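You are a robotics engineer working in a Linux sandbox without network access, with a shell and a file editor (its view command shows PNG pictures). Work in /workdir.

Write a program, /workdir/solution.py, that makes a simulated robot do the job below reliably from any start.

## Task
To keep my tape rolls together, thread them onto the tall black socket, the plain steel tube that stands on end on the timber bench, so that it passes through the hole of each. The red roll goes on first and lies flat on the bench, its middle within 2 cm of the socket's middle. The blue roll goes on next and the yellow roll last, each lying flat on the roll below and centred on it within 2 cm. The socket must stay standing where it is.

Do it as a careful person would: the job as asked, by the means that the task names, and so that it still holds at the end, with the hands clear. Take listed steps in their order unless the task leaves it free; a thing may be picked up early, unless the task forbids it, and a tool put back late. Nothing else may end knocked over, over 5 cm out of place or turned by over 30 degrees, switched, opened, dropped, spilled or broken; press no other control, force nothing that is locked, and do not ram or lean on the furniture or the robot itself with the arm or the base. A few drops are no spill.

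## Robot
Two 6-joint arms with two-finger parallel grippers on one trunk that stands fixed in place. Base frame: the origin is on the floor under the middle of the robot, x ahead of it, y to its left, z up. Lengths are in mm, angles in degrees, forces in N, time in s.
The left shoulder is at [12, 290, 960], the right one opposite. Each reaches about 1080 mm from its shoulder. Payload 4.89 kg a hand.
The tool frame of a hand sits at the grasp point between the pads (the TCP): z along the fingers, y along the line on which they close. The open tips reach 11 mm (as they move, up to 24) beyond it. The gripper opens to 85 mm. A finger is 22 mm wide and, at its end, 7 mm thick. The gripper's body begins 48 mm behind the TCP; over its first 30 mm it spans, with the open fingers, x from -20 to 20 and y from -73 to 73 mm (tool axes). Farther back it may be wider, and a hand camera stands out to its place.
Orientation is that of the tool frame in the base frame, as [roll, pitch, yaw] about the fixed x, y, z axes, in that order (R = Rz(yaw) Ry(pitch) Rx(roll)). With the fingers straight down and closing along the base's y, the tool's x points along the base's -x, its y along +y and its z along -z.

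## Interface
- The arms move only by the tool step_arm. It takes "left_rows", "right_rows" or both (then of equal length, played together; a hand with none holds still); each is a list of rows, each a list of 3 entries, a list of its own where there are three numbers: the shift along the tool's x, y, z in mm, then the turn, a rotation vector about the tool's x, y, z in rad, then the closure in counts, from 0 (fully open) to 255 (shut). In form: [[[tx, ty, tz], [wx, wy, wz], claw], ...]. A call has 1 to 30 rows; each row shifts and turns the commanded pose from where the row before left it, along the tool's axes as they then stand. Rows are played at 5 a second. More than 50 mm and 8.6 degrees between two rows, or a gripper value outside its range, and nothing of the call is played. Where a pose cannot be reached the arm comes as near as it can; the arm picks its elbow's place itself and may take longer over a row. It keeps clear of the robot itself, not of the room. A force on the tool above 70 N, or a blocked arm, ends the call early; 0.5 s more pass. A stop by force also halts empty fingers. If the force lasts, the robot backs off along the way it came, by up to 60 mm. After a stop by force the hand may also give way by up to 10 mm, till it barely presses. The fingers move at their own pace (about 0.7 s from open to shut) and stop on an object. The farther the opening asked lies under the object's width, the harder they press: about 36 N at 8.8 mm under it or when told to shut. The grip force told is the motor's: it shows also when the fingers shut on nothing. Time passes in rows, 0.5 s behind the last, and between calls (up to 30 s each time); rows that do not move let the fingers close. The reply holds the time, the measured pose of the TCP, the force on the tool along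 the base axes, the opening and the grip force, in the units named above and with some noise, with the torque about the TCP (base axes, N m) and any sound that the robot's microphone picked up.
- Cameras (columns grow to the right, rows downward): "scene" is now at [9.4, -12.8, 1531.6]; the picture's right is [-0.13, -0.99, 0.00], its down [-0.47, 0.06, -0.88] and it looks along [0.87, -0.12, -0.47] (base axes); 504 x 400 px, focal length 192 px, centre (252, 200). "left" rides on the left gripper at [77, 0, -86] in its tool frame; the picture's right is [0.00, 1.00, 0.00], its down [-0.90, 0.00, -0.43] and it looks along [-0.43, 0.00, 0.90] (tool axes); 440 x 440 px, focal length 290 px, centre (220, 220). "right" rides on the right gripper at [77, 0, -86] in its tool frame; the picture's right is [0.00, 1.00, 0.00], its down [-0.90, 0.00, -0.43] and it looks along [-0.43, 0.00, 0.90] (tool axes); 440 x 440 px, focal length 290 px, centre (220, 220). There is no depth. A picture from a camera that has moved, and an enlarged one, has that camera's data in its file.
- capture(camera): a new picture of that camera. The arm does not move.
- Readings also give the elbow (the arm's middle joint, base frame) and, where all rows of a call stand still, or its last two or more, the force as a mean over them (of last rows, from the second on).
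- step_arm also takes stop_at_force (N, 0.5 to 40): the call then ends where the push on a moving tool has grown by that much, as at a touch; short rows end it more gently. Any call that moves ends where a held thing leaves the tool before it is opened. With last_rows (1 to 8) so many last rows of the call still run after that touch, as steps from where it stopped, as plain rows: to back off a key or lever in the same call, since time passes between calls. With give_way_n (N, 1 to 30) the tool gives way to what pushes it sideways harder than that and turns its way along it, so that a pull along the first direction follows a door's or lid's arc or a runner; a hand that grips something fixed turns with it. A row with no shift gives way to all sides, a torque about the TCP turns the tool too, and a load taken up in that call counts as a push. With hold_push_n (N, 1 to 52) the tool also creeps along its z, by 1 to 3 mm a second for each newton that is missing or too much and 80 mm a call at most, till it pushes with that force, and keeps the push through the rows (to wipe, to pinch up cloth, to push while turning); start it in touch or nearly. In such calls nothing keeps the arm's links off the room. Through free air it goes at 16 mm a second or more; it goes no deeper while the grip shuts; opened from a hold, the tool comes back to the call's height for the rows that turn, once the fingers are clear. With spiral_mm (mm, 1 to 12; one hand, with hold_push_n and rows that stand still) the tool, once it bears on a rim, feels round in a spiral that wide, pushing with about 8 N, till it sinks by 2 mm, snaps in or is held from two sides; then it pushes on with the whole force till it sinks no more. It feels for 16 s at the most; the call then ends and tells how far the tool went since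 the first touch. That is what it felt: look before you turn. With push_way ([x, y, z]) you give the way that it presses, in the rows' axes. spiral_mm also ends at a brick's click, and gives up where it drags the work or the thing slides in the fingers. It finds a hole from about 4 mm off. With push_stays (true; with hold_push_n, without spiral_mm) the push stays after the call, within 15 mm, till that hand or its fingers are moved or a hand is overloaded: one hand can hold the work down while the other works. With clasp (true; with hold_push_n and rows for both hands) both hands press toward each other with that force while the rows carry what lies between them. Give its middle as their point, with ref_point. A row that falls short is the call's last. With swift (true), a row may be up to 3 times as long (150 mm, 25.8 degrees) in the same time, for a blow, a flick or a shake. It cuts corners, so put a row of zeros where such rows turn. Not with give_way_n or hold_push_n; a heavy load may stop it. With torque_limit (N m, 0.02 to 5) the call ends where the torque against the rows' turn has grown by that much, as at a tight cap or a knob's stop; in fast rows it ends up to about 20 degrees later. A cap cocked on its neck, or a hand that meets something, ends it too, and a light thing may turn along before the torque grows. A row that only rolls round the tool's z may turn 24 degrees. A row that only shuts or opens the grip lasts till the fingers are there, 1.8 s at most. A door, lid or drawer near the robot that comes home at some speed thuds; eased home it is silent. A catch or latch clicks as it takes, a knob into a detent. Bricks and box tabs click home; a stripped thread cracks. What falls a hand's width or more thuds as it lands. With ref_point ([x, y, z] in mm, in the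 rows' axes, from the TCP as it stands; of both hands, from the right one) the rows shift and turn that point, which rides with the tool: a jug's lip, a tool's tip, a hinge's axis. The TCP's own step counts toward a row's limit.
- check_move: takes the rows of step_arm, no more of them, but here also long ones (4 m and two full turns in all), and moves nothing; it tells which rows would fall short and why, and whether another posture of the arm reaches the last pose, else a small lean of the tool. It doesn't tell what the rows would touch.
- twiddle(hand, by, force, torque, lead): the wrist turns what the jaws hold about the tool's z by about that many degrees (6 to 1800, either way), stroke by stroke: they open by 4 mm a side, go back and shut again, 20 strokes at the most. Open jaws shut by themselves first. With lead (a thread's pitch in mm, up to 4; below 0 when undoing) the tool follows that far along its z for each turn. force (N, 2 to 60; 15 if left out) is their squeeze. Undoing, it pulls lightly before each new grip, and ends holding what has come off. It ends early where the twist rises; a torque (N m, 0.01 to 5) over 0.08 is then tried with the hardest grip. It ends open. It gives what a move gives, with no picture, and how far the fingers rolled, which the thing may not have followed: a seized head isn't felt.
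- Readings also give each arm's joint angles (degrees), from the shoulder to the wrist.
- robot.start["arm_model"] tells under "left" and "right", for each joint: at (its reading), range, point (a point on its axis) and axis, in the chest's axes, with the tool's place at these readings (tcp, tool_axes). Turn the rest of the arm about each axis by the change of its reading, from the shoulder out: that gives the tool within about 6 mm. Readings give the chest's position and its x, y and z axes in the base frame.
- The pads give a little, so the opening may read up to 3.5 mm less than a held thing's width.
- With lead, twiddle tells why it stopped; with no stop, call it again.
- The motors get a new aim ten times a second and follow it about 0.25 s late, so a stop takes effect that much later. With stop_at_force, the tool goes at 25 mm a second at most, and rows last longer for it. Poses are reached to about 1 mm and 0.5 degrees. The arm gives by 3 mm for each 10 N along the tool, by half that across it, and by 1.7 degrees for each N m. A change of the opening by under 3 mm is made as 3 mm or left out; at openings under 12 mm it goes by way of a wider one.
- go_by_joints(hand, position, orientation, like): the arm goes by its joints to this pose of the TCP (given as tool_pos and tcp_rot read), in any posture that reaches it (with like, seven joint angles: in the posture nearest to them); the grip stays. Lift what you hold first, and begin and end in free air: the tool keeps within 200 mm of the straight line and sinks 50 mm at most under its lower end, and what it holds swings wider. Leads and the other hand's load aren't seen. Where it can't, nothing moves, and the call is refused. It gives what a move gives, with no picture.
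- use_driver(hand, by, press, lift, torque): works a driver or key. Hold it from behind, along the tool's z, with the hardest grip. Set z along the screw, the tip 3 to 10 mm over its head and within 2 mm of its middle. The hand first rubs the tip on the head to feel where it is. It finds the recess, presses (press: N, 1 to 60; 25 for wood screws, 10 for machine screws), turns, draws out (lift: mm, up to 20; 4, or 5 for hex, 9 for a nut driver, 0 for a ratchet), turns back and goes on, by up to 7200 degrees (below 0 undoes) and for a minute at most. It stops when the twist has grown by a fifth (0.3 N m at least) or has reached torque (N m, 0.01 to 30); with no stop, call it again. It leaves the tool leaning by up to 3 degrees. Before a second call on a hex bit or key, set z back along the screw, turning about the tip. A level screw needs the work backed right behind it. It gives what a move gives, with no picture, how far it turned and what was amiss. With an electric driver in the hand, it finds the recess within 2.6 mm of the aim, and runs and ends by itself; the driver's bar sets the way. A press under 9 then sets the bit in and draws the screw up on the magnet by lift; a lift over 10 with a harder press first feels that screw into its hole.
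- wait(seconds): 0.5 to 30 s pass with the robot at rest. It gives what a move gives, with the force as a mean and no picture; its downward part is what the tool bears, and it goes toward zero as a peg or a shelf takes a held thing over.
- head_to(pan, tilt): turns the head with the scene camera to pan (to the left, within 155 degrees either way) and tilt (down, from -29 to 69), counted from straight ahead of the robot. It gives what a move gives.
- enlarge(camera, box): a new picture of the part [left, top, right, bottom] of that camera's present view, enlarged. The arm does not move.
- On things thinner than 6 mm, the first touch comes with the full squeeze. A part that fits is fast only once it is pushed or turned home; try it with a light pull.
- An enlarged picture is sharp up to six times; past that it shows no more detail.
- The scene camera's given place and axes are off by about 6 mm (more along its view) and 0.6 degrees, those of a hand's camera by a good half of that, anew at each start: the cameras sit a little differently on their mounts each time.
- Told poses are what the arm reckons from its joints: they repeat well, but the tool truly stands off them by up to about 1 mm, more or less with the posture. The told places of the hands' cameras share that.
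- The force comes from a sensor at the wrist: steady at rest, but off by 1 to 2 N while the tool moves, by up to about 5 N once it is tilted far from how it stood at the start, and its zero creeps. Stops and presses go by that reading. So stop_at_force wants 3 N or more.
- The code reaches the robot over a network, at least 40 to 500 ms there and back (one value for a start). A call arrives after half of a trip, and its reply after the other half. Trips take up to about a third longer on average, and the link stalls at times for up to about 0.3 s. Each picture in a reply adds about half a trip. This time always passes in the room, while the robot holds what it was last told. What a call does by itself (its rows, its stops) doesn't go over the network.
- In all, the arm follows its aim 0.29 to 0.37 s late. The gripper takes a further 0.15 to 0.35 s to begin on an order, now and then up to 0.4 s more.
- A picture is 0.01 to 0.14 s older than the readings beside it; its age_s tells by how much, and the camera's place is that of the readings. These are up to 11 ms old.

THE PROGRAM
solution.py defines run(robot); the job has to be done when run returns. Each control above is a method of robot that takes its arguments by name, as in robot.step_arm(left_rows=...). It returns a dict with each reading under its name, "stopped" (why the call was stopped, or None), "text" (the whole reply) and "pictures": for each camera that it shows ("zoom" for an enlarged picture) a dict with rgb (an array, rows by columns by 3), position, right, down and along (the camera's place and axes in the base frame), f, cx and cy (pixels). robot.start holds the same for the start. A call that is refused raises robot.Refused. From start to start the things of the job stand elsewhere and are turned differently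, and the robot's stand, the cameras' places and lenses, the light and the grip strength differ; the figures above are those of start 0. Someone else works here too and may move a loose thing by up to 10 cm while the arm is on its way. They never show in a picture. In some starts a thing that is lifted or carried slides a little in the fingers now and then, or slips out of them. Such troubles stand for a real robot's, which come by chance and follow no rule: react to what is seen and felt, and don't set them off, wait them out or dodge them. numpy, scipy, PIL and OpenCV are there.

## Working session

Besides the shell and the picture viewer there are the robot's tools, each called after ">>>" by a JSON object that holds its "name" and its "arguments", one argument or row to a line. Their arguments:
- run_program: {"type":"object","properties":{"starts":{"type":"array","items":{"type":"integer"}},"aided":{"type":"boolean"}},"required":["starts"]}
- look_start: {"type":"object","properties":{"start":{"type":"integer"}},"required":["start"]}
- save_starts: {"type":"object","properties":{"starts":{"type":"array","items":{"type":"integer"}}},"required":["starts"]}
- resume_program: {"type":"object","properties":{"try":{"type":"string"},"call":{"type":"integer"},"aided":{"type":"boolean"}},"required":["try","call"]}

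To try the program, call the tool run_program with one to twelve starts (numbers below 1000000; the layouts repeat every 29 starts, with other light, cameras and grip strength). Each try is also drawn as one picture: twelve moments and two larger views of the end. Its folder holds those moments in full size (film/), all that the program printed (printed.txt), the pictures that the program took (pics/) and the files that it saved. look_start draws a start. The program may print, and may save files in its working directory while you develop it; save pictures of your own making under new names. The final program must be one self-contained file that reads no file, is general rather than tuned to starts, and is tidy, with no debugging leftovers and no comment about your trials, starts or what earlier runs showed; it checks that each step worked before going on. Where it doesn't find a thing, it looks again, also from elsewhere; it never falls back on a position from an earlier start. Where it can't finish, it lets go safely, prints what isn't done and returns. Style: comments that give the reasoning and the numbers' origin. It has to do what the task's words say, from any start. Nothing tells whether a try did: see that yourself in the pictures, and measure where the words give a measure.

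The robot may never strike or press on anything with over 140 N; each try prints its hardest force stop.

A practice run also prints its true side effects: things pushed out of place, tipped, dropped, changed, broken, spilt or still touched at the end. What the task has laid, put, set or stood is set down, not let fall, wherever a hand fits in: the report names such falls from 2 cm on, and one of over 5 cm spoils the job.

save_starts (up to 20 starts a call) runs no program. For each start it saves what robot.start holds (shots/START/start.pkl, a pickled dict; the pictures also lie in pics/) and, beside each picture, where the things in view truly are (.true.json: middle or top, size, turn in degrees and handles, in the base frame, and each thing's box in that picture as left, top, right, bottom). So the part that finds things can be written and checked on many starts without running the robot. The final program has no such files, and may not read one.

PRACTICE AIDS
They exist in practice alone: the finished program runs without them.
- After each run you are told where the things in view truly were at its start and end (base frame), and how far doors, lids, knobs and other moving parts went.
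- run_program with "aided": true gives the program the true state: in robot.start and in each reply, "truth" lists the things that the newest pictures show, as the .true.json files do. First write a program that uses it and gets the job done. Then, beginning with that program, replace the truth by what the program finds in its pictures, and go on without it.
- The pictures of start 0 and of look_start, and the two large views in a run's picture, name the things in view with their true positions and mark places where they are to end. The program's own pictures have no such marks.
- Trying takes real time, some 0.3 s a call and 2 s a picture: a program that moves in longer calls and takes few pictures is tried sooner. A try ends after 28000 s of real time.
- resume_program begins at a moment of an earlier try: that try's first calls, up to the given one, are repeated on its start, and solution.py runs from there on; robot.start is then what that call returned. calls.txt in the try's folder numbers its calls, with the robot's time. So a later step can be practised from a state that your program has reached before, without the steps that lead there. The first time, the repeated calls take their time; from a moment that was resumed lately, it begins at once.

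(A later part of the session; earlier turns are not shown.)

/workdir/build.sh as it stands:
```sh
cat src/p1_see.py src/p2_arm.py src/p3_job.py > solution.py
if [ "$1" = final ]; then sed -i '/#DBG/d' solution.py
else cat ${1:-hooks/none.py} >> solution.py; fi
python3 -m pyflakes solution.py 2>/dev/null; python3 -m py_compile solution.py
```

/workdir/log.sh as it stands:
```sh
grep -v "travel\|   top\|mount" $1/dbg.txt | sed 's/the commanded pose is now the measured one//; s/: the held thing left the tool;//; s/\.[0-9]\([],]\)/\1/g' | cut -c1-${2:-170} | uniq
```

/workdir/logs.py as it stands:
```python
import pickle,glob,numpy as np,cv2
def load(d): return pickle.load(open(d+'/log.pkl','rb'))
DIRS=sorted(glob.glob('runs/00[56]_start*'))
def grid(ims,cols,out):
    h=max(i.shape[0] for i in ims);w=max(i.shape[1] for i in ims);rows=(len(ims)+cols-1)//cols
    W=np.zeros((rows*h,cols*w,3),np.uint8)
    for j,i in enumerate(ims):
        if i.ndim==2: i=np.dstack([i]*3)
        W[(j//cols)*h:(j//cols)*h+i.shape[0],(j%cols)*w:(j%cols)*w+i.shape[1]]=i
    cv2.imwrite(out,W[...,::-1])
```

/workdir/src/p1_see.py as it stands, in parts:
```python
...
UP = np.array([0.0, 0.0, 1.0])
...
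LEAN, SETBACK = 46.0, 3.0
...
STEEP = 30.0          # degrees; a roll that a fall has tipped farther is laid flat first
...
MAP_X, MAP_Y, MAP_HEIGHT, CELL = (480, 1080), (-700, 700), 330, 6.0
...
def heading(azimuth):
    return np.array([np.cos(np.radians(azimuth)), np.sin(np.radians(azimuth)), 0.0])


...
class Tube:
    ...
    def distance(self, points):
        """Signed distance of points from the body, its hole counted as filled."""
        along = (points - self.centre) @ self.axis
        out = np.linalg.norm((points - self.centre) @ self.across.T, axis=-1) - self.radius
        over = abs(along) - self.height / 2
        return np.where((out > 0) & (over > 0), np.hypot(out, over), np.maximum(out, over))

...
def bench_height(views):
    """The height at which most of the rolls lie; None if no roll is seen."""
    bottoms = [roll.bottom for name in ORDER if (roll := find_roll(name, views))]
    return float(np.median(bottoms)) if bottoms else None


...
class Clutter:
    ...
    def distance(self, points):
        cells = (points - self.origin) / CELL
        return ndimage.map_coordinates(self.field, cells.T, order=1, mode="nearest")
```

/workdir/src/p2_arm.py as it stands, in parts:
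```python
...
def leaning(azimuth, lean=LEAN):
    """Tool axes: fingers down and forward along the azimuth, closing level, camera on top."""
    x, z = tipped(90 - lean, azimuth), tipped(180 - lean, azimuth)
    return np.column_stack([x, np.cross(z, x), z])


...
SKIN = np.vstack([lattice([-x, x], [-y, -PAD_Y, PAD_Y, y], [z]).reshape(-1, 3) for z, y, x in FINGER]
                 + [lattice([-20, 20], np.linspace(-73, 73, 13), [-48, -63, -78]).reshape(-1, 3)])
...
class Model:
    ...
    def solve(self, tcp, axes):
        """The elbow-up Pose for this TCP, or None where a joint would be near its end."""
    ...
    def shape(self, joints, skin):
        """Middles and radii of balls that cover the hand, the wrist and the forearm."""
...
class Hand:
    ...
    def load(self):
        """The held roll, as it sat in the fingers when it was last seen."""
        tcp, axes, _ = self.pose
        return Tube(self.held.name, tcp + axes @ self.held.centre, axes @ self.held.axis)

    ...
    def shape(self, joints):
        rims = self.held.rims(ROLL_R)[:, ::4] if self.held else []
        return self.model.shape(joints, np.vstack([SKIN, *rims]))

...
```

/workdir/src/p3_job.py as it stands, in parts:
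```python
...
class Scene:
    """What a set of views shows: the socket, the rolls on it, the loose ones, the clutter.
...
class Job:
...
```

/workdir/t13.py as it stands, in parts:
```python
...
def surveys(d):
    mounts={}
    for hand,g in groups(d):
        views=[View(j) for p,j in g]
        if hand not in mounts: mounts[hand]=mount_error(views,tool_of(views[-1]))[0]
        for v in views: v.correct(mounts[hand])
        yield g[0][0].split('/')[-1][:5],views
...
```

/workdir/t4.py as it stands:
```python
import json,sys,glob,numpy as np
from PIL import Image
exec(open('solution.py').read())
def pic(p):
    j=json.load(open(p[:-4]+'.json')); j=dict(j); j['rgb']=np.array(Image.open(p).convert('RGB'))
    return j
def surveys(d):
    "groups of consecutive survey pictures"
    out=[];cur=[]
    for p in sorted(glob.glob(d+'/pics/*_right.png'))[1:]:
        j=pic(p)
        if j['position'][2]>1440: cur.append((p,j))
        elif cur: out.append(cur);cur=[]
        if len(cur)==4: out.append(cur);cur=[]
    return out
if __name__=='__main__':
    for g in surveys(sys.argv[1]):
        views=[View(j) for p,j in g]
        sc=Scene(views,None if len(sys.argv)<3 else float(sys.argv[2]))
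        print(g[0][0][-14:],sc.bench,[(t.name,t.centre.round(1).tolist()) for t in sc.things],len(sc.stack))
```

```bash
cd /workdir && cat src/p3_job.py
```

```text
# ---------------------------------------------------------------- the bench as last seen

class Scene:
    """What a set of views shows: the socket, the rolls on it, the loose ones, the clutter.

    earlier holds the things by name as this job last saw them. A roll that has slipped may
    half cover one of them; then these tell where to look, and the new views must agree.
    """

    def __init__(self, views, bench, earlier):
        self.bench, self.socket, self.stack = bench, None, []
        rolls = {name: find_roll(name, views, bench, guess=earlier.get(name)) for name in ORDER}
        for roll in sorted(filter(None, rolls.values()), key=lambda roll: roll.bottom):
            if socket := socket_at(roll.centre, views, bench):
                self.socket = socket
                self.stack = self.rolls_under(roll, views) + [roll]
        self.socket = self.socket or find_socket(views, bench)
        if not self.socket and "socket" in earlier:
            self.socket = socket_at(earlier["socket"].centre, views, bench)
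        stacked = [roll.name for roll in self.stack]
        self.loose = {name: roll for name in ORDER if name not in stacked
                      and (roll := find_tipped(name, views, bench, rolls[name]))}
        self.clutter = Clutter(views, bench, self.things)

    def seat(self, level):
        """The middle of a roll that lies on the socket with so many under it."""
        return np.append(self.socket.centre[:2], self.bench + (level + 0.5) * ROLL_H)

    def rolls_under(self, top, views):
        """The rolls under the top one, which show only as bands of colour."""
        rolls = []
        for level in range(round((top.bottom - self.bench) / ROLL_H)):
            middle = self.seat(level)
            share = {name: 0.0 for name in ORDER if name != top.name}
            for view in views:
                facing = np.degrees(np.arctan2(*(view.place - middle)[1::-1]))
                band = middle + ROLL_R * np.array([heading(facing + a) for a in range(-50, 51, 10)])
                for name in share:
                    share[name] += view.sample(view.masks[name], band)[1].mean()
            name = max(share, key=share.get)
            if share[name] > 0.5:  # half a band in all the views together
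                rolls.append(Tube(name, middle))
        return rolls

    @property
    def things(self):
        return [*self.loose.values(), *self.stack, *([self.socket] if self.socket else [])]

    @property
    def missing(self):
        seen = [thing.name for thing in self.things]
        return [name for name in ("socket", *ORDER) if name not in seen]

    def distance(self, points, but=()):
        gaps = [thing.distance(points) for thing in self.things if thing not in but]
        return np.min([self.clutter.distance(points), *gaps], axis=0)


# ---------------------------------------------------------------- the job

class Way(NamedTuple):
    """What has to stay the same while a roll is held, so that it stays level."""
    hand: Hand
    side: float
    lean: float


class Hold(NamedTuple):
    """How a hand can hold a roll at some place: its clearance, its Pose, the Pose above."""
    gap: float
    low: Pose
    high: Pose


class Job:
    def __init__(self, robot):
        self.hands = [Hand(robot, "right"), Hand(robot, "left")]  # at work, and parked
        self.scene = self.bench = self.way = None
        self.done = ()  # the rolls last seen on the socket, as far as they are in order
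        self.seen = {}  # each thing by its name, where it was last seen
        self.setbacks = Counter()  # Troubles by (done, Way)

    @property
    def hand(self):
        return self.hands[0]

    # ---- planning

    def clearance(self, hand, joints, but=()):
        """The least gap between an arm, with what it carries, and the things on the bench."""
        balls, radii = hand.shape(joints)
        return (self.scene.distance(balls, but) - radii).min()

    def holds(self, middle, but=(), leans=LEANS, axis=UP):
        """The roomiest Hold on a roll at this place, for each Way that has room there."""
        best, worth = {}, {}
        for hand, lean, azimuth in product(self.hands, leans, range(-90, 91, 5)):
            axes = leaning(azimuth, lean)
            if abs(axes[:, 1] @ axis) > 0.18:  # 10 degrees off square a roll is 81 mm wide
                continue
            tcp = middle - SETBACK * heading(azimuth) + UP * (GRIP_HEIGHT - ROLL_H / 2)
            low = hand.model.solve(tcp, axes)
            high = low and hand.model.at_height(low, self.bench + CARRY_HEIGHT)
            if not high:
                continue
            way, gap = Way(hand, low.side, lean), self.clearance(hand, low.joints, but)
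            # Beyond ROOMY more room is worth nothing; then a nearly straight wrist reaches best.
            value = min(gap, ROOMY) - 0.05 * abs(abs(low.joints[5]) - 162)
            if gap >= TIGHT and value > worth.get(way, -np.inf):
                worth[way], best[way] = value, Hold(gap, low, high)
        return best

    def picks(self, roll, gone=()):
        """The Holds on a loose roll, with the things in gone left out of account."""
        if roll.tilt < STEEP:
            return self.holds(roll.centre, [roll, *gone])
        # A steep roll is taken deeper, right at its middle. Going from one end of the
        # leans to the other then tips it by 36 degrees, even from standing on its rim.
        return self.holds(roll.centre - UP * ROLL_H / 2, [roll, *gone], LEANS[::2], roll.axis)

    def best_way(self, *ends):
        """The Way with the most room at all of these ends; None if none serves them all."""
        def worth(way):
            # Changing hands or turning the wrist over pays only where room is short, or
            # where a Way fails again and again.
            gap = min(ROOMY / 2, *(end[way].gap for end in ends))
            gap -= 4 * max(0, self.setbacks[self.done, way] - 2)
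            return gap - 5 * (way.hand is not self.hand) - (way.side > 0) - (way.lean != LEAN)

        ways = [way for way in ends[0] if all(way in end for end in ends)]
        return max(ways, key=worth, default=None)

    def travel(self, goal):
        """Go to a Pose: directly if that is clear, else by the lowest clear way over things."""
        hand, now = self.hand, self.hand.pose
        if self.scene is None:  # so far only at the height at which the hands start
            return hand.swing([goal])
        enough = min(ROOMY, self.clearance(hand, now.joints), self.clearance(hand, goal.joints)) - 5
        best, best_gap = None, -np.inf
        for level in np.arange(min(now.tcp[2], goal.tcp[2]), LOOK_HEIGHT + 41, 40):
            route = [hand.model.at_height(p, level) for p in (now, goal) if level > p.tcp[2] + 1] + [goal]
            if not all(route):
                continue
            gap = min(self.clearance(hand, joints) for a, b in pairwise([now, *route]) for joints in
                      np.linspace(a.joints, b.joints, int(abs(a.joints - b.joints).max() / 2) + 3))
            if gap > best_gap:
                best, best_gap = route, gap
            if gap >= enough:
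                break
        dbg("   travel", goal.tcp.round(), hand.name, len(best or []), float(best_gap), round(enough)) #DBG
        if best_gap < min(0, enough):
            raise Trouble("there is no clear way for the arm")
        hand.swing(best)

    def turn_wrist(self, side):
        """The last joint goes the long way round, high up and before the bench."""
        hand = self.hand
        if self.scene and hand.pose.side != side:
            self.travel(hand.station(*STATIONS[1], side=-side))
            hand.swing([hand.station(*STATIONS[1], side=side)])

    def withdraw(self):
        self.turn_wrist(-1)
        self.travel(self.hand.station(*STATIONS[0]))

    def change_hands(self):
        self.withdraw()
        self.hand.swing([self.hand.station(*PARKING)])
        self.hands.reverse()
        self.hand.swing([self.hand.station(*STATIONS[0])])

    # ---- looking

    def look_from(self, stations):
        """Views from these places; a hand's first ones also show how its camera sits."""
        hand, views = self.hand, []
        self.turn_wrist(-1)
        for x, y in stations[::-1] if hand.pose.tcp[1] * hand.inward > 0 else stations:
            self.travel(hand.station(x, y))
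            views.append(hand.look())
        if hand.mount is None:
            mount, agreement = mount_error(views, hand.pose)
            dbg("   mount", hand.name, mount, float(100 * agreement)) #DBG
            if agreement < 0.7:
                raise Trouble("the fingers don't show clearly in the hand camera")
            hand.mount = mount
            for view in views:
                view.correct(mount)
        return views

    def take_stock(self, views):
        """Make a new Scene of the views. Gives what is amiss in it, or None."""
        self.bench = self.bench or bench_height(views)
        if not self.bench:
            return "no roll is to be seen"
        scene = self.scene = Scene(views, self.bench, self.seen)
        self.seen.update({thing.name: thing for thing in scene.things})
        dbg("   scene", self.bench, [(t.name, t.centre.round(1).tolist()) for t in scene.things], len(scene.stack)) #DBG
        stack = tuple(roll.name for roll in scene.stack)
        if scene.missing:
            return "not found: " + ", ".join(scene.missing)
        if stack != ORDER[:len(stack)]:
            return "the rolls on the socket are out of order: " + ", ".join(stack)
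        if stack and scene.stack[-1].centre[2] > scene.seat(len(stack) - 1)[2] + ROLL_H / 2:
            return f"the {stack[-1]} roll has not come down along the socket"
        self.done = stack
        return None

    def roll_below(self, expected, within):
        """The roll in a new picture from above, if it is within so many mm of its place."""
        view = self.hand.look()
        roll = find_roll(expected.name, [view], self.bench, CARRY_HEIGHT, guess=expected)
        if roll and roll.tilt < STEEP:
            roll = fit_rims(roll, view)
        if roll: dbg("   see", roll.name, roll.centre.round(1), round(roll.tilt, 1), round(roll.match(view), 2)) #DBG
        if not roll or np.linalg.norm(roll.centre - expected.centre) > within or roll.match(view) < 0.7:
            raise Trouble(f"the {expected.name} roll is not where it was")
        return roll, view

    # ---- handling

    def pick(self, roll, way, hold):
        """Take the roll across its outside, checking its place twice on the way down."""
        hand, offset, self.way = way.hand, hold.low.tcp - roll.centre, way
        if hand is not self.hand:
            self.change_hands()
        if hand.mount is None:
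            self.look_from(STATIONS)
        self.turn_wrist(way.side)
        self.travel(hold.high)
        # A survey is right to 5 mm; a roll farther off has been moved and needs a new plan.
        seen, _ = self.roll_below(roll, within=12)
        if hand.feel(seen.centre + offset + UP * 35):  # the tips 17 mm over the roll
            raise Trouble(f"something is in the way over the {roll.name} roll")
        seen, _ = self.roll_below(seen, within=8)
        aim = seen.centre + offset
        hand.line(np.append(aim[:2], hand.pose.tcp[2] - 8))
        if hand.feel(aim):
            if hand.pose.tcp[2] > aim[2] + 7:
                raise Trouble(f"a finger came down on something at the {roll.name} roll")
            hand.line(hand.pose.tcp + UP * 3)  # the tips are on the bench, and grow as they shut
        hand.jaws(GRIP)
        dbg("   grip", hand.state[hand.name + "_width"], hand.state[hand.name + "_grip_force"], hand.pose.tcp) #DBG
        if not hand.roll_between_pads:
            raise Trouble(f"the fingers missed the {roll.name} roll")
        seen, _ = self.roll_below(Tube(roll.name, hand.pose.tcp - offset, seen.axis), within=7)
        hand.carries(seen)
        del self.scene.loose[roll.name]
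        self.rise()

    def rise(self):
        """Straight up to the height for carrying, at 75 mm a second."""
        tcp = self.hand.pose.tcp
        if self.bench and tcp[2] < self.bench + CARRY_HEIGHT - 5:
            self.hand.line(np.append(tcp[:2], self.bench + CARRY_HEIGHT), step=15)

    def set_down(self, floor):
        """Lower the held roll until it bears at the height floor, then let go and rise."""
        hand = self.hand
        for _ in range(4):
            # The floor is known to about 4 mm; if no touch is felt, each round goes deeper.
            touched = hand.feel(hand.pose.tcp - UP * (max(0, hand.load.bottom - floor) + 6))
            # The roll may have slid in the fingers, so its height is taken from a picture.
            roll = fit_outline(hand.load, [hand.look()])
            dbg("   down", touched, hand.pose.tcp, round(roll.bottom - floor, 1)) #DBG
            if touched and roll.bottom < floor + 8:
                hand.jaws(OPEN)
                self.rise()
                return roll
            if touched:
                hand.line(hand.pose.tcp + UP * 3)
        raise Trouble(f"the {hand.held.name} roll does not come down")

    def thread(self, hold):
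        """Bring the held roll's hole over the socket by sight, and lower it along it."""
        hand, scene = self.hand, self.scene
        self.travel(hold.high)
        top = Tube("socket top", scene.socket.centre + UP * SOCKET_H / 2)
        for _ in range(4):
            # One picture shows both, so the camera's and the arm's errors cancel.
            roll, view = self.roll_below(hand.load, within=15)
            hand.carries(roll)
            top = fit_outline(top, [view], freedoms=2)
            dbg("   top", top.centre.round(1), round(top.match(view), 2)) #DBG
            if top.match(view) < 0.6:
                raise Trouble("the socket is not where it was")
            if roll.tilt > 10:  # at 10 degrees the hole has narrowed by 4 mm
                raise Trouble(f"the {roll.name} roll hangs askew in the fingers")
            # Staying 1.5 mm short gives the palm that much more room behind the socket.
            forward = np.cross(UP, hand.pose.axes[:, 1])
            miss = (top.centre - roll.centre - 1.5 * forward) * [1, 1, 0]
            if np.linalg.norm(miss) < 1.5:
                scene.stack.append(self.set_down(self.bench + len(scene.stack) * ROLL_H))
                return
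            hand.line(hand.pose.tcp + miss)
        raise Trouble("the hole does not come over the socket")

    def set_aside(self, onward=None):
        """Put the held roll on a roomy patch of bare bench nearby.

        With onward, the Holds at its goal, only where one of those ways can take it again.
        """
        hand, scene = self.hand, self.scene
        spots = scene.clutter.spots + UP * ROLL_H / 2
        room = scene.distance(spots)
        # 130 mm around the middle leave room for the open hand beside its neighbours.
        worth = np.minimum(room, 130) - 0.15 * np.linalg.norm(spots - hand.pose.tcp, axis=1)
        # Let go at under 76 degrees, where its middle is past its edge, a roll settles flat.
        limit = min(hand.load.tilt + 3, 65)
        for k in np.argsort(-worth)[:40]:
            holds = self.holds(spots[k]) if room[k] > ROLL_R + 10 else {}
            tilts = {way: tilt_of(hold.low.axes @ hand.held.axis) for way, hold in holds.items()
                     if way.hand is hand and way.side == hand.pose.side}
            way = min(tilts, key=tilts.get, default=None)
            if way and tilts[way] < limit and (onward is None or self.best_way(holds, onward)):
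                dbg("   aside", spots[k], float(room[k]), float(holds[way].gap), way.lean, float(tilts[way])) #DBG
                self.travel(holds[way].high)
                roll = self.set_down(self.bench)
                scene.loose[roll.name] = roll
                return
        raise Trouble("there is no free place to put the roll down")

    def advance(self):
        """Thread the next roll, or else shift the roll that keeps this from being done.

        False if no hand has room for either.
        """
        scene = self.scene
        roll, seat = scene.loose[ORDER[len(scene.stack)]], scene.seat(len(scene.stack))

        def ends(*gone):
            but = [roll, scene.socket, *scene.stack, *gone]
            free = scene.distance(seat[None], but)[0] > ROLL_R + TIGHT
            return self.picks(roll, gone), self.holds(seat, but, [LEAN]) if free else {}

        picks, places = ends()
        dbg("   plan", roll.name, [{f"{w.hand.name[0]}{w.side:+.0f}/{w.lean:.0f}": round(v.gap) for w, v in e.items()} for e in (picks, places)]) #DBG
        picks, places = HOOK(self, picks, places) #DBG
        if roll.tilt < STEEP and (way := self.best_way(picks, places)):
            self.pick(roll, way, picks[way])
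            self.thread(places[way])
            return True
        if picks and places:  # the roll is steep, or no one Way serves both ends
            way = self.best_way(picks)
            self.pick(roll, way, picks[way])
            self.set_aside(onward=places)
            return True
        for other in scene.loose.values():
            if other is not roll and all(ends(other)) and (picks := self.picks(other)):
                way = self.best_way(picks)
                self.pick(other, way, picks[way])
                self.set_aside()
                return True
        return False

    def look_and_act(self):
        """Look along the bench and take the next step. Gives what prevents that, or None.

        Where a thing isn't seen, or unseen space leaves no room, more views are added:
        from further places, then with the other hand.
        """
        views = []
        for number, stations in enumerate((STATIONS, SPARE_STATIONS) * 2):
            if number == 2:
                self.change_hands()
            views += self.look_from(stations)
            amiss = self.take_stock(views)
            if not amiss and (self.done == ORDER or self.advance()):
                return None
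        return amiss or f"no hand has room for the {ORDER[len(self.done)]} roll"

    def free_hand(self):
        """After a Trouble: put down what is held, open, and rise."""
        hand = self.hand
        with attempt():
            if hand.held:
                self.rise()
                self.set_aside()
        with attempt():
            if hand.held:  # as a last resort, straight down until it bears on something
                hand.feel(hand.pose.tcp - UP * (hand.load.bottom - self.bench + 6))
        with attempt():
            hand.jaws(OPEN)
            self.rise()

    def work(self):
        """Thread roll after roll, each after a fresh look, until all are seen in place."""
        with attempt():
            self.hands[1].swing([self.hands[1].station(*PARKING)])
        dead_ends = 0
        for _ in range(ROUNDS):
            try:
                if amiss := self.look_and_act():
                    print(amiss)
                    dead_ends += 1  # once may be someone moving a thing between two views
            except Trouble as trouble:
                print(trouble)
                dbg("TROUBLE", trouble, self.hand.state["time"], self.hand.pose.tcp) #DBG
                self.setbacks[self.done, self.way] += 1
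                self.free_hand()
            if self.done == ORDER or dead_ends == 2:
                break
        with attempt():
            self.withdraw()


def run(robot):
    job = Job(robot)
    job.work()
    if job.done == ORDER:
        print("Done: the red, blue and yellow rolls lie on the socket in that order.")
    else:
        print("Not done: these rolls were not seen on the socket: " + ", ".join(ORDER[len(job.done):]))
```

```bash
cd /workdir && sh log.sh runs/018_start13 220; echo ------; sh log.sh runs/018_start10 220; cat hooks/drop.py; cat hooks/none.py
```

```text
   scene 1070.9 [('red', [711, 189, 1080]), ('blue', [765, -206, 1079]), ('yellow', [681, -45, 1080]), ('socket', [855, -16, 1108])] 0
   plan red [{'r-1/46': 30, 'r+1/46': 50, 'r-1/28': 26, 'r+1/28': 49, 'l-1/46': 30, 'l+1/28': 10, 'l-1/28': 30, 'l+1/10': 28, 'l-1/10': 24}, {'r-1/46': 49, 'r+1/46': 20, 'l-1/46': 50}]
   see red [711, 188, 1078] 1.4 1.0
   see red [711, 188, 1078] 0.4 1.0
   grip 79.6 33.5 [707, 187, 1087]
   see red [711, 188, 1078] 0.8 1.0
slip stopped in row 10 (right hand)  63.2 [708, 187, 1192]
TROUBLE the red roll slipped out of the fingers 40.1 [708, 187, 1192]
   scene 1070.9 [('red', [711, 177, 1080]), ('blue', [765, -206, 1079]), ('yellow', [681, -45, 1080]), ('socket', [855, -16, 1108])] 0
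   plan red [{'r-1/46': 38, 'r+1/46': 54, 'r-1/28': 35, 'r+1/28': 61, 'l+1/46': 10, 'l-1/46': 35, 'l+1/28': 17, 'l-1/28': 32, 'l+1/10': 25, 'l-1/10': 26}, {'r-1/46': 49, 'r+1/46': 20, 'l-1/46': 50}]
   see red [710, 177, 1078] 0.7 1.0
   see red [710, 176, 1078] 0.2 1.0
   grip 79.6 34.2 [707, 175, 1087]
   see red [710, 176, 1078] 0.9 1.0
STAGE 66.2
TROUBLE staged drop 66 mm short 77.8 [812, 37, 1192]
   scene 1070.9 [('red', [816, 27, 1081]), ('blue', [765, -205, 1079]), ('yellow', [681, -45, 1080]), ('socket', [851, -16, 1108])] 0
   plan red [{'r-1/46': 30, 'r-1/28': 19, 'l-1/46': 11, 'l-1/28': 11}, {'r-1/46': 48, 'r+1/46': 19, 'l-1/46': 48}]
   see red [816, 27, 1078] 1.1 1.0
   see red [816, 26, 1078] 1.3 1.0
   grip 79.9 34.2 [814, 28, 1087]
   see red [816, 27, 1078] 1.4 0.9
   see red [849, -16, 1183] 1.1 1.0
   see red [853, -17, 1182] 1.2 1.0
   down True [851, -17, 1087] -1.9
   scene 1070.9 [('blue', [765, -205, 1079]), ('yellow', [681, -45, 1080]), ('red', [853, -16, 1080]), ('socket', [850, -16, 1108])] 1
   plan blue [{'r-1/46': 53, 'r+1/46': 32, 'r-1/28': 34, 'r+1/28': 21, 'r-1/10': 15, 'l+1/46': 52, 'l-1/46': 49}, {'r-1/46': 63, 'r+1/46': 23, 'l-1/46': 63}]
   see blue [764, -206, 1078] 0.9 1.0
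   see blue [764, -206, 1078] 1.0 1.0
   grip 79.9 33.3 [760, -206, 1087]
   see blue [764, -206, 1078] 1.0 1.0
slip stopped in row 7 (right hand)  63.2 [760, -206, 1167]
TROUBLE the blue roll slipped out of the fingers 158.9 [760, -206, 1167]
   scene 1070.9 [('blue', [765, -211, 1079]), ('yellow', [681, -45, 1080]), ('red', [853, -16, 1080]), ('socket', [850, -16, 1108])] 1
   plan blue [{'r-1/46': 54, 'r+1/46': 26, 'r-1/28': 34, 'r+1/28': 23, 'r-1/10': 9, 'l+1/46': 55, 'l-1/46': 50}, {'r-1/46': 63, 'r+1/46': 22, 'l-1/46': 63}]
   see blue [764, -212, 1079] 1.6 1.0
   see blue [763, -212, 1078] 1.1 1.0
   grip 79.6 33.5 [760, -212, 1088]
   see blue [764, -212, 1078] 1.1 1.0
STAGE 57.5
TROUBLE staged drop 57 mm short 198.9 [825, -68, 1192]
   scene 1070.9 [('blue', [830, -71, 1090]), ('yellow', [680, -45, 1080]), ('red', [853, -16, 1080]), ('socket', [851, -16, 1108])] 1
   plan blue [{'r+1/28': 5, 'l-1/46': 4}, {'r-1/46': 64, 'r+1/46': 22, 'l-1/46': 64}]
   see blue [828, -71, 1091] 18.1 1.0
   see blue [827, -71, 1091] 18.1 1.0
   grip 80.8 33.9 [825, -73, 1100]
   see blue [828, -73, 1090] 18.1 1.0
slip stopped in row 9 (left hand)  63.2 [826, -73, 1192]
TROUBLE the blue roll slipped out of the fingers 253.5 [826, -73, 1192]
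   scene 1070.9 [('blue', [829, -88, 1080]), ('yellow', [680, -45, 1080]), ('red', [855, -13, 1081]), ('socket', [851, -15, 1108])] 1
   plan blue [{}, {'l-1/46': 64, 'r-1/46': 64, 'r+1/46': 23}]
   scene 1070.9 [('blue', [830, -88, 1080]), ('yellow', [680, -45, 1080]), ('red', [856, -13, 1080]), ('socket', [852, -14, 1108])] 1
   plan blue [{}, {'l-1/46': 64, 'r-1/46': 64, 'r+1/46': 25}]
   scene 1070.9 [('blue', [830, -88, 1079]), ('yellow', [680, -45, 1080]), ('red', [856, -13, 1080]), ('socket', [851, -15, 1108])] 1
   plan blue [{}, {'r-1/46': 64, 'r+1/46': 25, 'l-1/46': 64}]
   scene 1070.9 [('blue', [830, -88, 1079]), ('yellow', [680, -45, 1080]), ('red', [856, -14, 1080]), ('socket', [850, -15, 1108])] 1
   plan blue [{}, {'r-1/46': 45, 'r+1/46': 27, 'l-1/46': 43}]
   scene 1070.9 [('blue', [829, -89, 1080]), ('yellow', [680, -45, 1080]), ('red', [856, -15, 1079]), ('socket', [850, -16, 1108])] 1
   plan blue [{}, {'r-1/46': 63, 'r+1/46': 21, 'l-1/46': 63}]
   scene 1070.9 [('blue', [829, -89, 1079]), ('yellow', [680, -45, 1080]), ('red', [856, -15, 1079]), ('socket', [850, -16, 1108])] 1
   plan blue [{}, {'r-1/46': 63, 'r+1/46': 25, 'l-1/46': 63}]
   scene 1070.9 [('blue', [829, -89, 1080]), ('yellow', [680, -45, 1080]), ('red', [855, -14, 1080]), ('socket', [850, -15, 1108])] 1
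   plan blue [{}, {'l-1/46': 63, 'r-1/46': 64, 'r+1/46': 25}]
   scene 1070.9 [('blue', [829, -88, 1079]), ('yellow', [680, -45, 1080]), ('red', [855, -14, 1080]), ('socket', [851, -15, 1108])] 1
   plan blue [{}, {'l-1/46': 47, 'r-1/46': 41, 'r+1/46': 25}]
------
   scene 1068.9 [('red', [708, 197, 1077]), ('blue', [806, -149, 1078]), ('yellow', [657, 42, 1079]), ('socket', [806, -35, 1106])] 0
   plan red [{'r-1/46': 22, 'r+1/46': 43, 'r-1/28': 21, 'r+1/28': 45, 'l-1/46': 30, 'l-1/28': 20, 'l+1/10': 22, 'l-1/10': 11}, {'r-1/46': 32, 'r+1/46': 8, 'l-1/46': 18}]
   see red [708, 198, 1078] 0.6 1.0
   grip 79.6 32.0 [705, 198, 1087]
   see red [708, 199, 1078] 0.8 0.9
STAGE 54.4
slip stopped in row 5 (right hand)  63.4 [749, 122, 1180]
TROUBLE the red roll slipped out of the fingers 41.2 [749, 122, 1180]
   scene 1068.9 [('red', [743, 161, 1077]), ('blue', [806, -149, 1078]), ('yellow', [657, 42, 1079]), ('socket', [806, -35, 1106])] 0
   plan red [{'r-1/46': 31, 'r+1/46': 32, 'r-1/28': 46, 'r+1/28': 62, 'l+1/46': 26, 'l-1/46': 31, 'l+1/28': 18, 'l-1/28': 31, 'l+1/10': 15, 'l-1/10': 26}, {'r-1/46': 32, 'r+1/46': 8, 'l-1/46': 18}]
   see red [743, 162, 1078] 0.9 1.0
   see red [743, 163, 1078] 0.2 1.0
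   grip 78.8 31.8 [740, 161, 1088]
   see red [743, 162, 1078] 0.6 1.0
   see red [806, -36, 1182] 2.0 1.0
   see red [805, -32, 1181] 1.6 1.0
   down True [802, -30, 1091] 0.0
   scene 1068.9 [('blue', [806, -149, 1078]), ('yellow', [657, 42, 1080]), ('red', [804, -34, 1077]), ('socket', [802, -35, 1106])] 1
   plan blue [{'r-1/46': 16, 'r+1/46': 4, 'r-1/28': 24, 'r-1/10': 32, 'l+1/46': 8, 'l-1/46': 19}, {'r-1/46': 64, 'r+1/46': 27, 'l-1/46': 63}]
   see blue [806, -148, 1079] 0.4 1.0
   see blue [806, -148, 1079] 0.3 1.0
   grip 79.2 32.4 [803, -147, 1089]
   see blue [806, -147, 1078] 0.0 1.0
STAGE 41.0
TROUBLE staged drop 41 mm short 129.4 [801, -76, 1191]
   scene 1068.9 [('blue', [817, -72, 1111]), ('yellow', [657, 42, 1080]), ('red', [804, -34, 1077]), ('socket', [803, -35, 1106])] 1
   plan blue [{}, {'r-1/46': 64, 'r+1/46': 29, 'l-1/46': 63}]
   scene 1068.9 [('blue', [818, -72, 1110]), ('yellow', [657, 42, 1080]), ('red', [804, -34, 1078]), ('socket', [802, -36, 1106])] 1
   plan blue [{}, {'r-1/46': 59, 'r+1/46': 23, 'l+1/46': 24, 'l-1/46': 54}]
   scene 1068.9 [('blue', [818, -72, 1110]), ('yellow', [657, 42, 1079]), ('red', [804, -34, 1078]), ('socket', [803, -35, 1106])] 1
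   plan blue [{}, {'l+1/46': 24, 'l-1/46': 54, 'r-1/46': 60, 'r+1/46': 24}]
   scene 1068.9 [('blue', [818, -72, 1110]), ('yellow', [657, 42, 1079]), ('red', [804, -33, 1079]), ('socket', [804, -35, 1106])] 1
   plan blue [{}, {'l+1/46': 23, 'l-1/46': 30, 'r-1/46': 32, 'r+1/46': 27}]
   scene 1068.9 [('blue', [818, -72, 1110]), ('yellow', [657, 43, 1080]), ('red', [804, -33, 1080]), ('socket', [805, -35, 1106])] 1
   plan blue [{}, {'l-1/46': 63, 'r-1/46': 65, 'r+1/46': 25}]
   scene 1068.9 [('blue', [818, -72, 1110]), ('yellow', [657, 43, 1080]), ('red', [804, -33, 1080]), ('socket', [804, -35, 1106])] 1
   plan blue [{}, {'l-1/46': 60, 'r-1/46': 54, 'r+1/46': 25}]
   scene 1068.9 [('blue', [818, -71, 1110]), ('yellow', [657, 42, 1080]), ('red', [804, -33, 1079]), ('socket', [804, -35, 1106])] 1
   plan blue [{}, {'r-1/46': 54, 'r+1/46': 29, 'l-1/46': 60}]
   scene 1068.9 [('blue', [818, -71, 1110]), ('yellow', [657, 42, 1079]), ('red', [804, -33, 1079]), ('socket', [804, -35, 1106])] 1
   plan blue [{}, {'r-1/46': 31, 'r+1/46': 22, 'l+1/46': 23, 'l-1/46': 31}]
# each roll is let go once, in mid-carry, 36 to 70 mm short of the socket
def HOOK(job, picks, places): return picks, places
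N = set()
_thread = Job.thread
def thread(self, hold):
    hand, n = self.hand, len(self.scene.stack)
    if n not in N:
        N.add(n)
        rng = np.random.default_rng(int(hand.pose.tcp[1] ** 2))
        short = rng.uniform(36, 70)
        back = (hand.pose.tcp - hold.high.tcp) * [1, 1, 0]
        at = hold.high.tcp + short * back / np.linalg.norm(back)
        az = np.degrees(np.arctan2(*hold.high.axes[1::-1, 2]))
        ps = [p for d in (0, 5, -5, 10, -10, 20, -20) if (p := hand.model.solve(at, leaning(az + d))) and p.side == hand.pose.side]
        if ps:
            dbg("STAGE", float(short))
            self.travel(ps[0])
            hand.jaws(OPEN)
            raise Trouble(f"staged drop {short:.0f} mm short")
    _thread(self, hold)
Job.thread = thread
def HOOK(job, picks, places): return picks, places
```

```bash
cd /workdir && ls runs/018_start13 runs/018_start13/film | head -40; cat t13.py; cat t9.py
```

```text
runs/018_start13:
calls.txt
dbg.txt
film
film.png
pics
printed.txt
solution.py

runs/018_start13/film:
00_0s.png
01_27s.png
02_45s.png
03_73s.png
04_98s.png
05_132s.png
06_159s.png
07_204s.png
08_248s.png
09_312s.png
10_376s.png
11_450s.png
"""replay the surveys of recorded runs (either hand), chaining scenes as the program does"""
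import sys,glob,json,inspect,numpy as np
import t4
from t4 import *
from t6 import tool_of, truth
from multiprocessing import Pool
def groups(d):
    out=[];cur=[];kind=None
    for p in sorted(glob.glob(d+'/pics/*t.png')):
        if '/000_' in p: continue
        j=pic(p); hand=p.split('_')[-1][:-4]; s=1 if hand=='right' else -1
        v=View.__new__(View); v.axes=np.array([j['right'],j['down'],j['along']]); v.told=np.array(j['position'])
        t=tool_of(v).tcp
        k=next((i for i,S in enumerate((STATIONS,SPARE_STATIONS)) if min(np.linalg.norm(t-[x,y*s,1350]) for x,y in S)<8),None)
        if k is None or (k,hand)!=kind: cur=[]
        kind=(k,hand)
        if k is None: continue
        cur.append((p,j))
        if len(cur)==4+k:
            if k==0: out.append((hand,cur))
            cur=[]
    return out
def surveys(d):
    mounts={}
    for hand,g in groups(d):
        views=[View(j) for p,j in g]
        if hand not in mounts: mounts[hand]=mount_error(views,tool_of(views[-1]))[0]
        for v in views: v.correct(mounts[hand])
        yield g[0][0].split('/')[-1][:5],views
def one(d):
    t4.Clutter=lambda *a:True
    bench=None; rows=[]; known={}
    for n,views in surveys(d):
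        bench=bench or bench_height(views)
        sc=Scene(views,bench,known) if len(inspect.signature(Scene).parameters)>2 else Scene(views,bench)
        known.update({t.name:t for t in sc.things})
        rows.append((d,n,bench,[t.name for t in sc.stack],sc.missing,{t.name:np.append(t.centre,t.tilt) for t in sc.things}))
    return rows
if __name__=='__main__':
    with Pool() as P: rows=sum(P.map(one,sorted(sum((glob.glob(a) for a in sys.argv[2:]),[]))),[])
    import pickle,os
    pickle.dump(rows,open(f'v/{sys.argv[1]}.pkl','wb'))
    base={(r[0],r[1]):r for r in pickle.load(open('v/base.pkl','rb'))}
    for r in rows:
        b=base.get((r[0],r[1]))
        diff=b and (b[3]!=r[3] or b[4]!=r[4] or any(np.linalg.norm(b[5][k][:3]-r[5][k][:3])>4.5 for k in r[5] if k in b[5]))
        if r[4] or diff or any(v[3]>1 for v in r[5].values()):
            print(r[0][5:],r[1],r[3],'MISSING' if r[4] else '',r[4],{k:v.round().astype(int).tolist() for k,v in r[5].items()})
            if diff: print('      was',b[3],b[4],{k:v.round().astype(int).tolist() for k,v in b[5].items()})
    print(len(rows),'surveys')
from t5 import *
import logs
ims=[]
for d,p in (('runs/008_start22',[772,294,1079]),('runs/008_start28',[820,317,1080]),('runs/008_start27',[828,-2,1080])):
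    job=load(d); sc=job.scene; name='red' if p[1]>100 else 'blue'
    roll=sc.loose[name]=Tube(name,p)
    L=sc.clutter.levels; im=cv2.applyColorMap(np.clip(L*CELL*255/330,0,255).astype(np.uint8),cv2.COLORMAP_TURBO)[...,::-1]
    im=cv2.resize(im[::-1,::-1].copy(),None,fx=4,fy=4,interpolation=cv2.INTER_NEAREST)
    px=lambda q:(int((MAP_Y[1]-q[1])/CELL*4),int((MAP_X[1]-q[0])/CELL*4))
    for t in sc.things: cv2.circle(im,px(t.centre),int(t.radius/CELL*4),(255,255,255),1)
    ims.append(im)
    for hand in job.hands:
      for lean in (46,10):
        row=[]
        for az in range(-90,91,10):
            tcp=roll.centre-SETBACK*heading(az)+UP*9; low=hand.model.solve(tcp,leaning(az,lean))
            if not low: continue
            b,r=hand.shape(low.joints); g=sc.distance(b,[roll])-r; k=g.argmin()
            row.append(f"{az}:{g[k]:.0f}({'skin' if k<len(SKIN) else 'cam' if k==len(SKIN) else k-len(SKIN)})")
        print(d[-7:],hand.name,lean,*row)
logs.grid(ims,1,'v/s.png')
```

View /workdir/runs/018_start13/film.png

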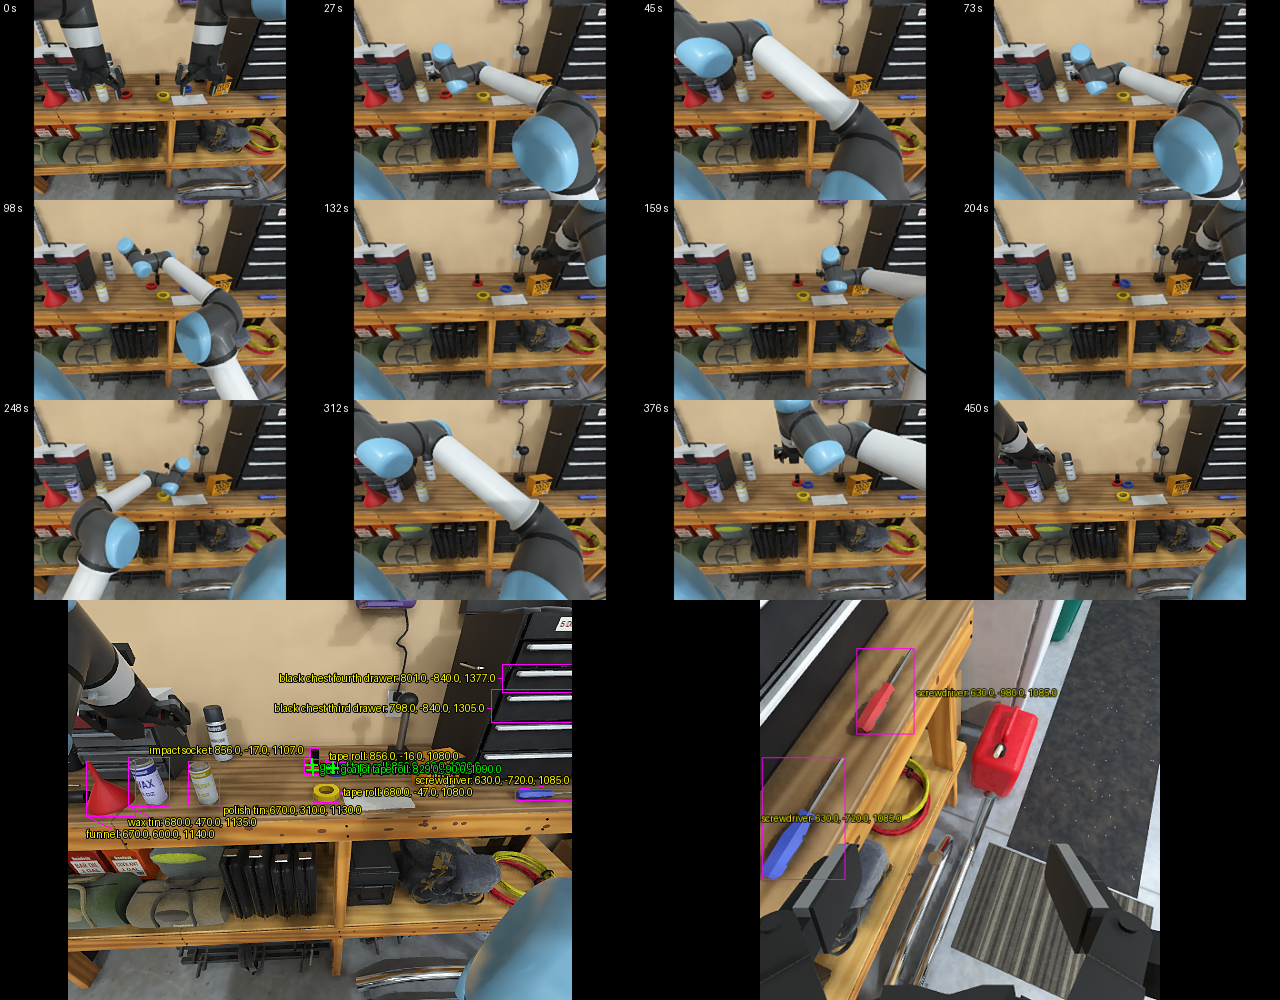

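```bash
cd /workdir && cat t4.py | head -40; cat t5.py; cat t6.py | head -30
```

```text
import json,sys,glob,numpy as np
from PIL import Image
exec(open('solution.py').read())
def pic(p):
    j=json.load(open(p[:-4]+'.json')); j=dict(j); j['rgb']=np.array(Image.open(p).convert('RGB'))
    return j
def surveys(d):
    "groups of consecutive survey pictures"
    out=[];cur=[]
    for p in sorted(glob.glob(d+'/pics/*_right.png'))[1:]:
        j=pic(p)
        if j['position'][2]>1440: cur.append((p,j))
        elif cur: out.append(cur);cur=[]
        if len(cur)==4: out.append(cur);cur=[]
    return out
if __name__=='__main__':
    for g in surveys(sys.argv[1]):
        views=[View(j) for p,j in g]
        sc=Scene(views,None if len(sys.argv)<3 else float(sys.argv[2]))
        print(g[0][0][-14:],sc.bench,[(t.name,t.centre.round(1).tolist()) for t in sc.things],len(sc.stack))
import copy,collections
from t6 import *
class R: pass
def load(d):
    st=int(d.split('start')[1])
    r=R(); r.start=pickle.load(open(f'shots/{st%29}/start.pkl','rb'))
    job=Job(r); views=[View(j) for p,j in groups(d)[0]]
    m,_=mount_error(views,tool_of(views[-1]))
    for v in views: v.correct(m)
    job.bench=bench_height(views); job.scene=Scene(views,job.bench)
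    return job
def trial(d):
    job=load(d); base=job.scene; rng=np.random.default_rng(1); res=[]
    edge=base.clutter.spots[:,0].min()-68
    for it in range(15):
        sc=copy.copy(base); sc.loose=dict(base.loose); stage=it%3
        sc.stack=[Tube(n,sc.seat(k)) for k,n in enumerate(ORDER[:stage])]
        for n in ORDER[:stage]: del sc.loose[n]
        name=ORDER[stage]; old=sc.loose[name]; p=old.centre
        if it>=3:
          for _ in range(100):
            p=old.centre+heading(rng.uniform(0,360))*rng.uniform(60,100)
            if p[0]>edge+45 and sc.distance(p[None],[old])[0]>ROLL_R+8: break
        sc.loose[name]=Tube(name,p); job.scene=sc
        log=[]
        job.pick=lambda r,w,h:log.extend([f'{w.hand.name[0]}{w.side:.0f}'+('s' if w.lean!=LEAN else ''),r.name+'%d'%h.gap])
        job.thread=lambda h:log.append('thread%d'%h.gap)
        job.set_aside=lambda onward=None:log.append('aside')
        try: job.advance()
        except Trouble as t: log=['none']
        res.append((d,name,it<3,log,p.round().tolist()))
    return res
if __name__=='__main__':
    with Pool() as P: out=sum(P.map(trial,sorted(glob.glob('runs/00[789]_*')+glob.glob('runs/010_*'))),[])
    for nominal in (True,False):
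        print(collections.Counter((r[1],r[3][0],r[3][-1][:4]) for r in out if r[2]==nominal))
    for r in out:
        if r[3][-1][:4]!='thre': print(r)
"""survey perception over all recorded unaided runs, against the layouts' true places"""
import sys,glob,json,pickle,numpy as np
from t4 import *
from multiprocessing import Pool
CAM=np.array([[0,1,0],[-0.9028,0,-0.43],[-0.43,0,0.9028]])
def tool_of(v):
    R=v.axes.T@CAM
    return Pose(v.told-R@np.array([76.6,0,-85.8]),R,None)
def truth(st):
    T=[]
    for f in glob.glob(f'shots/{st%29}/pics/*.true.json'):
        T+=[t for t in json.load(open(f))['things'] if t['name'] in('tape roll','impact socket') and t['centre'][2]<1110]
    rolls=sorted({tuple(t['centre']) for t in T if t['name']=='tape roll'},key=lambda c:c[1])
    out=dict(zip(('blue','yellow','red'),map(np.array,rolls))); assert len(rolls)==3
    out['socket']=np.array([t['centre'] for t in T if t['name']!='tape roll'][0])
    return out
def groups(d):
    P=[(p,pic(p)) for p in sorted(glob.glob(d+'/pics/*_right.png'))[1:]]
    out=[];cur=[]
    for p,j in P:
        v=View.__new__(View); v.axes=np.array([j['right'],j['down'],j['along']]); v.told=np.array(j['position'])
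        t=tool_of(v).tcp
        if min(np.linalg.norm(t-[x,y,1350]) for x,y in STATIONS)<8:
            cur.append((p,j))
            if len(cur)==4: out.append(cur); cur=[]
        else: cur=[]
    return out
def one(d):
    T=truth(int(d.split('start')[1])); mount=None; bench=None; rows=[]
    for g in groups(d):
```

```bash
cd /workdir && sh build.sh && cat > t17.py <<'EOF'
import sys
from t13 import *
import pickle, logs
class R: pass
d=sys.argv[1]; name=sys.argv[2]
st=int(d.split('start')[1])
r=R(); r.start=pickle.load(open(f'shots/{st%29}/start.pkl','rb'))
job=Job(r); known={}; bench=None
for n,views in surveys(d):
    bench=bench or bench_height(views)
    sc=Scene(views,bench,known); known.update({t.name:t for t in sc.things})
job.bench=bench; job.scene=sc
roll=sc.loose[name]
print(roll.centre,roll.tilt,roll.axis)
L=sc.clutter.levels; im=cv2.applyColorMap(np.clip(L*CELL*255/330,0,255).astype(np.uint8),cv2.COLORMAP_TURBO)[...,::-1]
im=cv2.resize(im[::-1,::-1].copy(),None,fx=4,fy=4,interpolation=cv2.INTER_NEAREST)
px=lambda q:(int((MAP_Y[1]-q[1])/CELL*4),int((MAP_X[1]-q[0])/CELL*4))
for t in sc.things: cv2.circle(im,px(t.centre),int(t.radius/CELL*4),(255,255,255),1)
for hand in job.hands:
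  for lean in (46,28,10):
    row=[]
    for az in range(-120,121,10):
        tcp=roll.centre-SETBACK*heading(az)+UP*(9 if roll.tilt<STEEP else -0.5); low=hand.model.solve(tcp,leaning(az,lean))
        if not low: continue
        b,rr=hand.shape(low.joints); g=sc.distance(b,[roll])-rr; k=g.argmin()
        who=min([(sc.clutter.distance(b[k:k+1])[0],'clut')]+[(t.distance(b[k:k+1])[0],t.name[:3]) for t in sc.things if t is not roll])[1]
        row.append(f"{az}:{g[k]:.0f}({'skin'+str(SKIN[k].astype(int).tolist()).replace(' ','') if k<len(SKIN) else 'cam' if k==len(SKIN) else k-len(SKIN)},{who})")
    print(hand.name,lean,*row)
Image.fromarray(im).save('v/s.png')
EOF
python3 t17.py runs/018_start13 blue; python3 t17.py runs/018_start10 blue
```

```text
[ 829.90017018  -87.63093103 1079.35469626] 0.0 [0. 0. 1.]
right 46 -60:-9(skin[-20,-60,-48],soc) -50:-7(skin[-11,-60,-3],red) -40:-12(skin[-14,-66,-26],soc) -30:-13(skin[14,-73,-37],soc) -20:-9(skin[-11,-50,0],red) -10:-7(skin[-11,-60,-3],red) 0:-2(skin[-11,-50,11],red) 30:-8(22,clut) 40:-32(40,clut) 50:-51(40,clut) 60:-61(40,clut) 70:-56(39,clut) 80:-61(22,clut) 90:-52(22,clut) 100:-47(36,clut) 110:-49(34,clut)
right 28 -60:-9(skin[-20,-60,-63],soc) -50:-13(skin[-20,-60,-48],soc) -40:-11(skin[-14,-66,-26],soc) -30:-7(skin[-11,-50,0],red) -20:-11(skin[14,-73,-37],soc) -10:-6(skin[11,-50,11],red) 0:-6(skin[11,-50,11],red) 30:-21(22,clut) 40:-33(22,clut) 50:-35(22,clut) 60:-29(38,clut) 70:-30(37,clut) 80:-24(37,clut) 90:-23(36,clut) 100:-25(35,clut)
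right 10 -60:-1(skin[-11,-60,-3],red) -50:-5(skin[-11,-50,11],red) -40:-12(skin[-20,-73,-48],soc) -30:-10(skin[-14,-73,-37],soc) -20:-8(skin[11,-50,11],red) -10:-11(skin[14,-73,-37],soc) 0:-9(skin[11,-50,11],red) 30:10(skin[11,-50,11],red) 40:19(skin[11,-42,11],red) 50:25(cam,soc) 60:23(cam,soc) 70:20(35,clut) 80:17(35,clut) 90:15(34,clut) 100:11(34,clut)
left 46 -100:-29(1,soc) -90:-28(1,soc) -80:-19(1,soc) -70:-11(skin[-20,-48,-63],soc) -60:-9(skin[-20,-48,-48],soc) -50:-7(skin[-11,-60,-3],red) -40:-12(skin[-14,-66,-26],soc) -10:-7(skin[-11,-60,-3],red) 0:-2(skin[-11,-50,11],red) 10:-1(skin[11,-50,11],red) 20:-1(skin[11,-50,11],red) 30:8(skin[11,-50,11],red)
left 28 -80:-3(1,soc) -70:-4(skin[-20,-48,-63],soc) -60:-9(skin[-20,-60,-63],soc) -50:-13(skin[-20,-60,-48],soc) -40:-11(skin[-14,-66,-26],soc) -10:-6(skin[11,-50,11],red) 0:-6(skin[11,-50,11],red) 10:-6(skin[11,-50,11],red)
left 10
[ 818.60698622  -70.98225664 1110.79892251] 67.14862702115678 [ 0.3198654  -0.86422024  0.388342  ]
right 46 -60:-2(skin[-20,0,-48],soc) -50:-2(skin[-20,-12,-48],soc) -40:2(skin[-20,-12,-48],soc) -30:4(skin[-14,-42,-26],soc) -20:-1(skin[-14,-42,-26],soc) -10:-5(skin[-11,-42,-14],soc) 0:-8(skin[-11,-42,-3],soc) 30:-12(skin[11,-42,0],soc) 40:-15(23,clut) 50:-36(41,clut) 60:-56(41,clut) 70:-53(40,clut) 80:-52(23,clut) 90:-40(37,clut) 100:-35(36,clut) 110:-41(34,clut)
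right 28 -60:-1(skin[-20,0,-48],soc) -50:-1(skin[-20,0,-48],soc) -40:-1(skin[-20,-12,-48],soc) -30:-1(skin[-20,-24,-48],soc) -20:-1(skin[-14,-42,-26],soc) -10:-5(skin[-11,-42,-14],soc) 0:-8(skin[-11,-42,-3],soc) 30:-12(skin[11,-42,-3],soc) 40:-11(23,clut) 50:-17(23,clut) 60:-12(23,clut) 70:-7(38,clut) 80:-5(38,clut) 90:-5(36,clut) 100:-8(35,clut)
right 10 -50:8(skin[-11,-42,11],red) -40:8(skin[-11,-42,11],red) -30:6(skin[-14,-42,-37],soc) -20:0(skin[-14,-42,-37],soc) -10:-5(skin[-14,-42,-26],soc) 0:-9(skin[-11,-42,-14],soc) 30:-12(skin[11,-42,-14],soc) 40:-10(skin[11,-42,11],soc) 50:-5(skin[11,-42,11],soc) 60:2(skin[11,-42,11],soc) 70:9(skin[11,-42,11],soc) 80:12(skin[11,-50,11],red) 90:12(skin[11,-42,11],red)
left 46 -100:-38(33,clut) -90:-34(34,clut) -80:-28(35,clut) -70:-20(36,clut) -60:-5(22,clut) -50:-2(skin[-20,-12,-48],soc) -40:2(skin[-20,-12,-48],soc) -10:-5(skin[-11,-42,-14],soc) 0:-8(skin[-11,-42,-3],soc) 10:-11(skin[-11,-42,0],soc) 20:-12(skin[-11,-42,11],soc) 30:-12(skin[11,-42,0],soc)
left 28 -80:-1(skin[-20,12,-48],soc) -70:-1(skin[-20,12,-48],soc) -60:-1(skin[-20,0,-48],soc) -50:-1(skin[-20,0,-48],soc) -40:-1(skin[-20,-12,-48],soc) -10:-5(skin[-11,-42,-14],soc) 0:-8(skin[-11,-42,-3],soc) 10:-10(skin[-11,-42,11],soc) 20:-11(skin[11,-42,-14],soc)
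left 10
```

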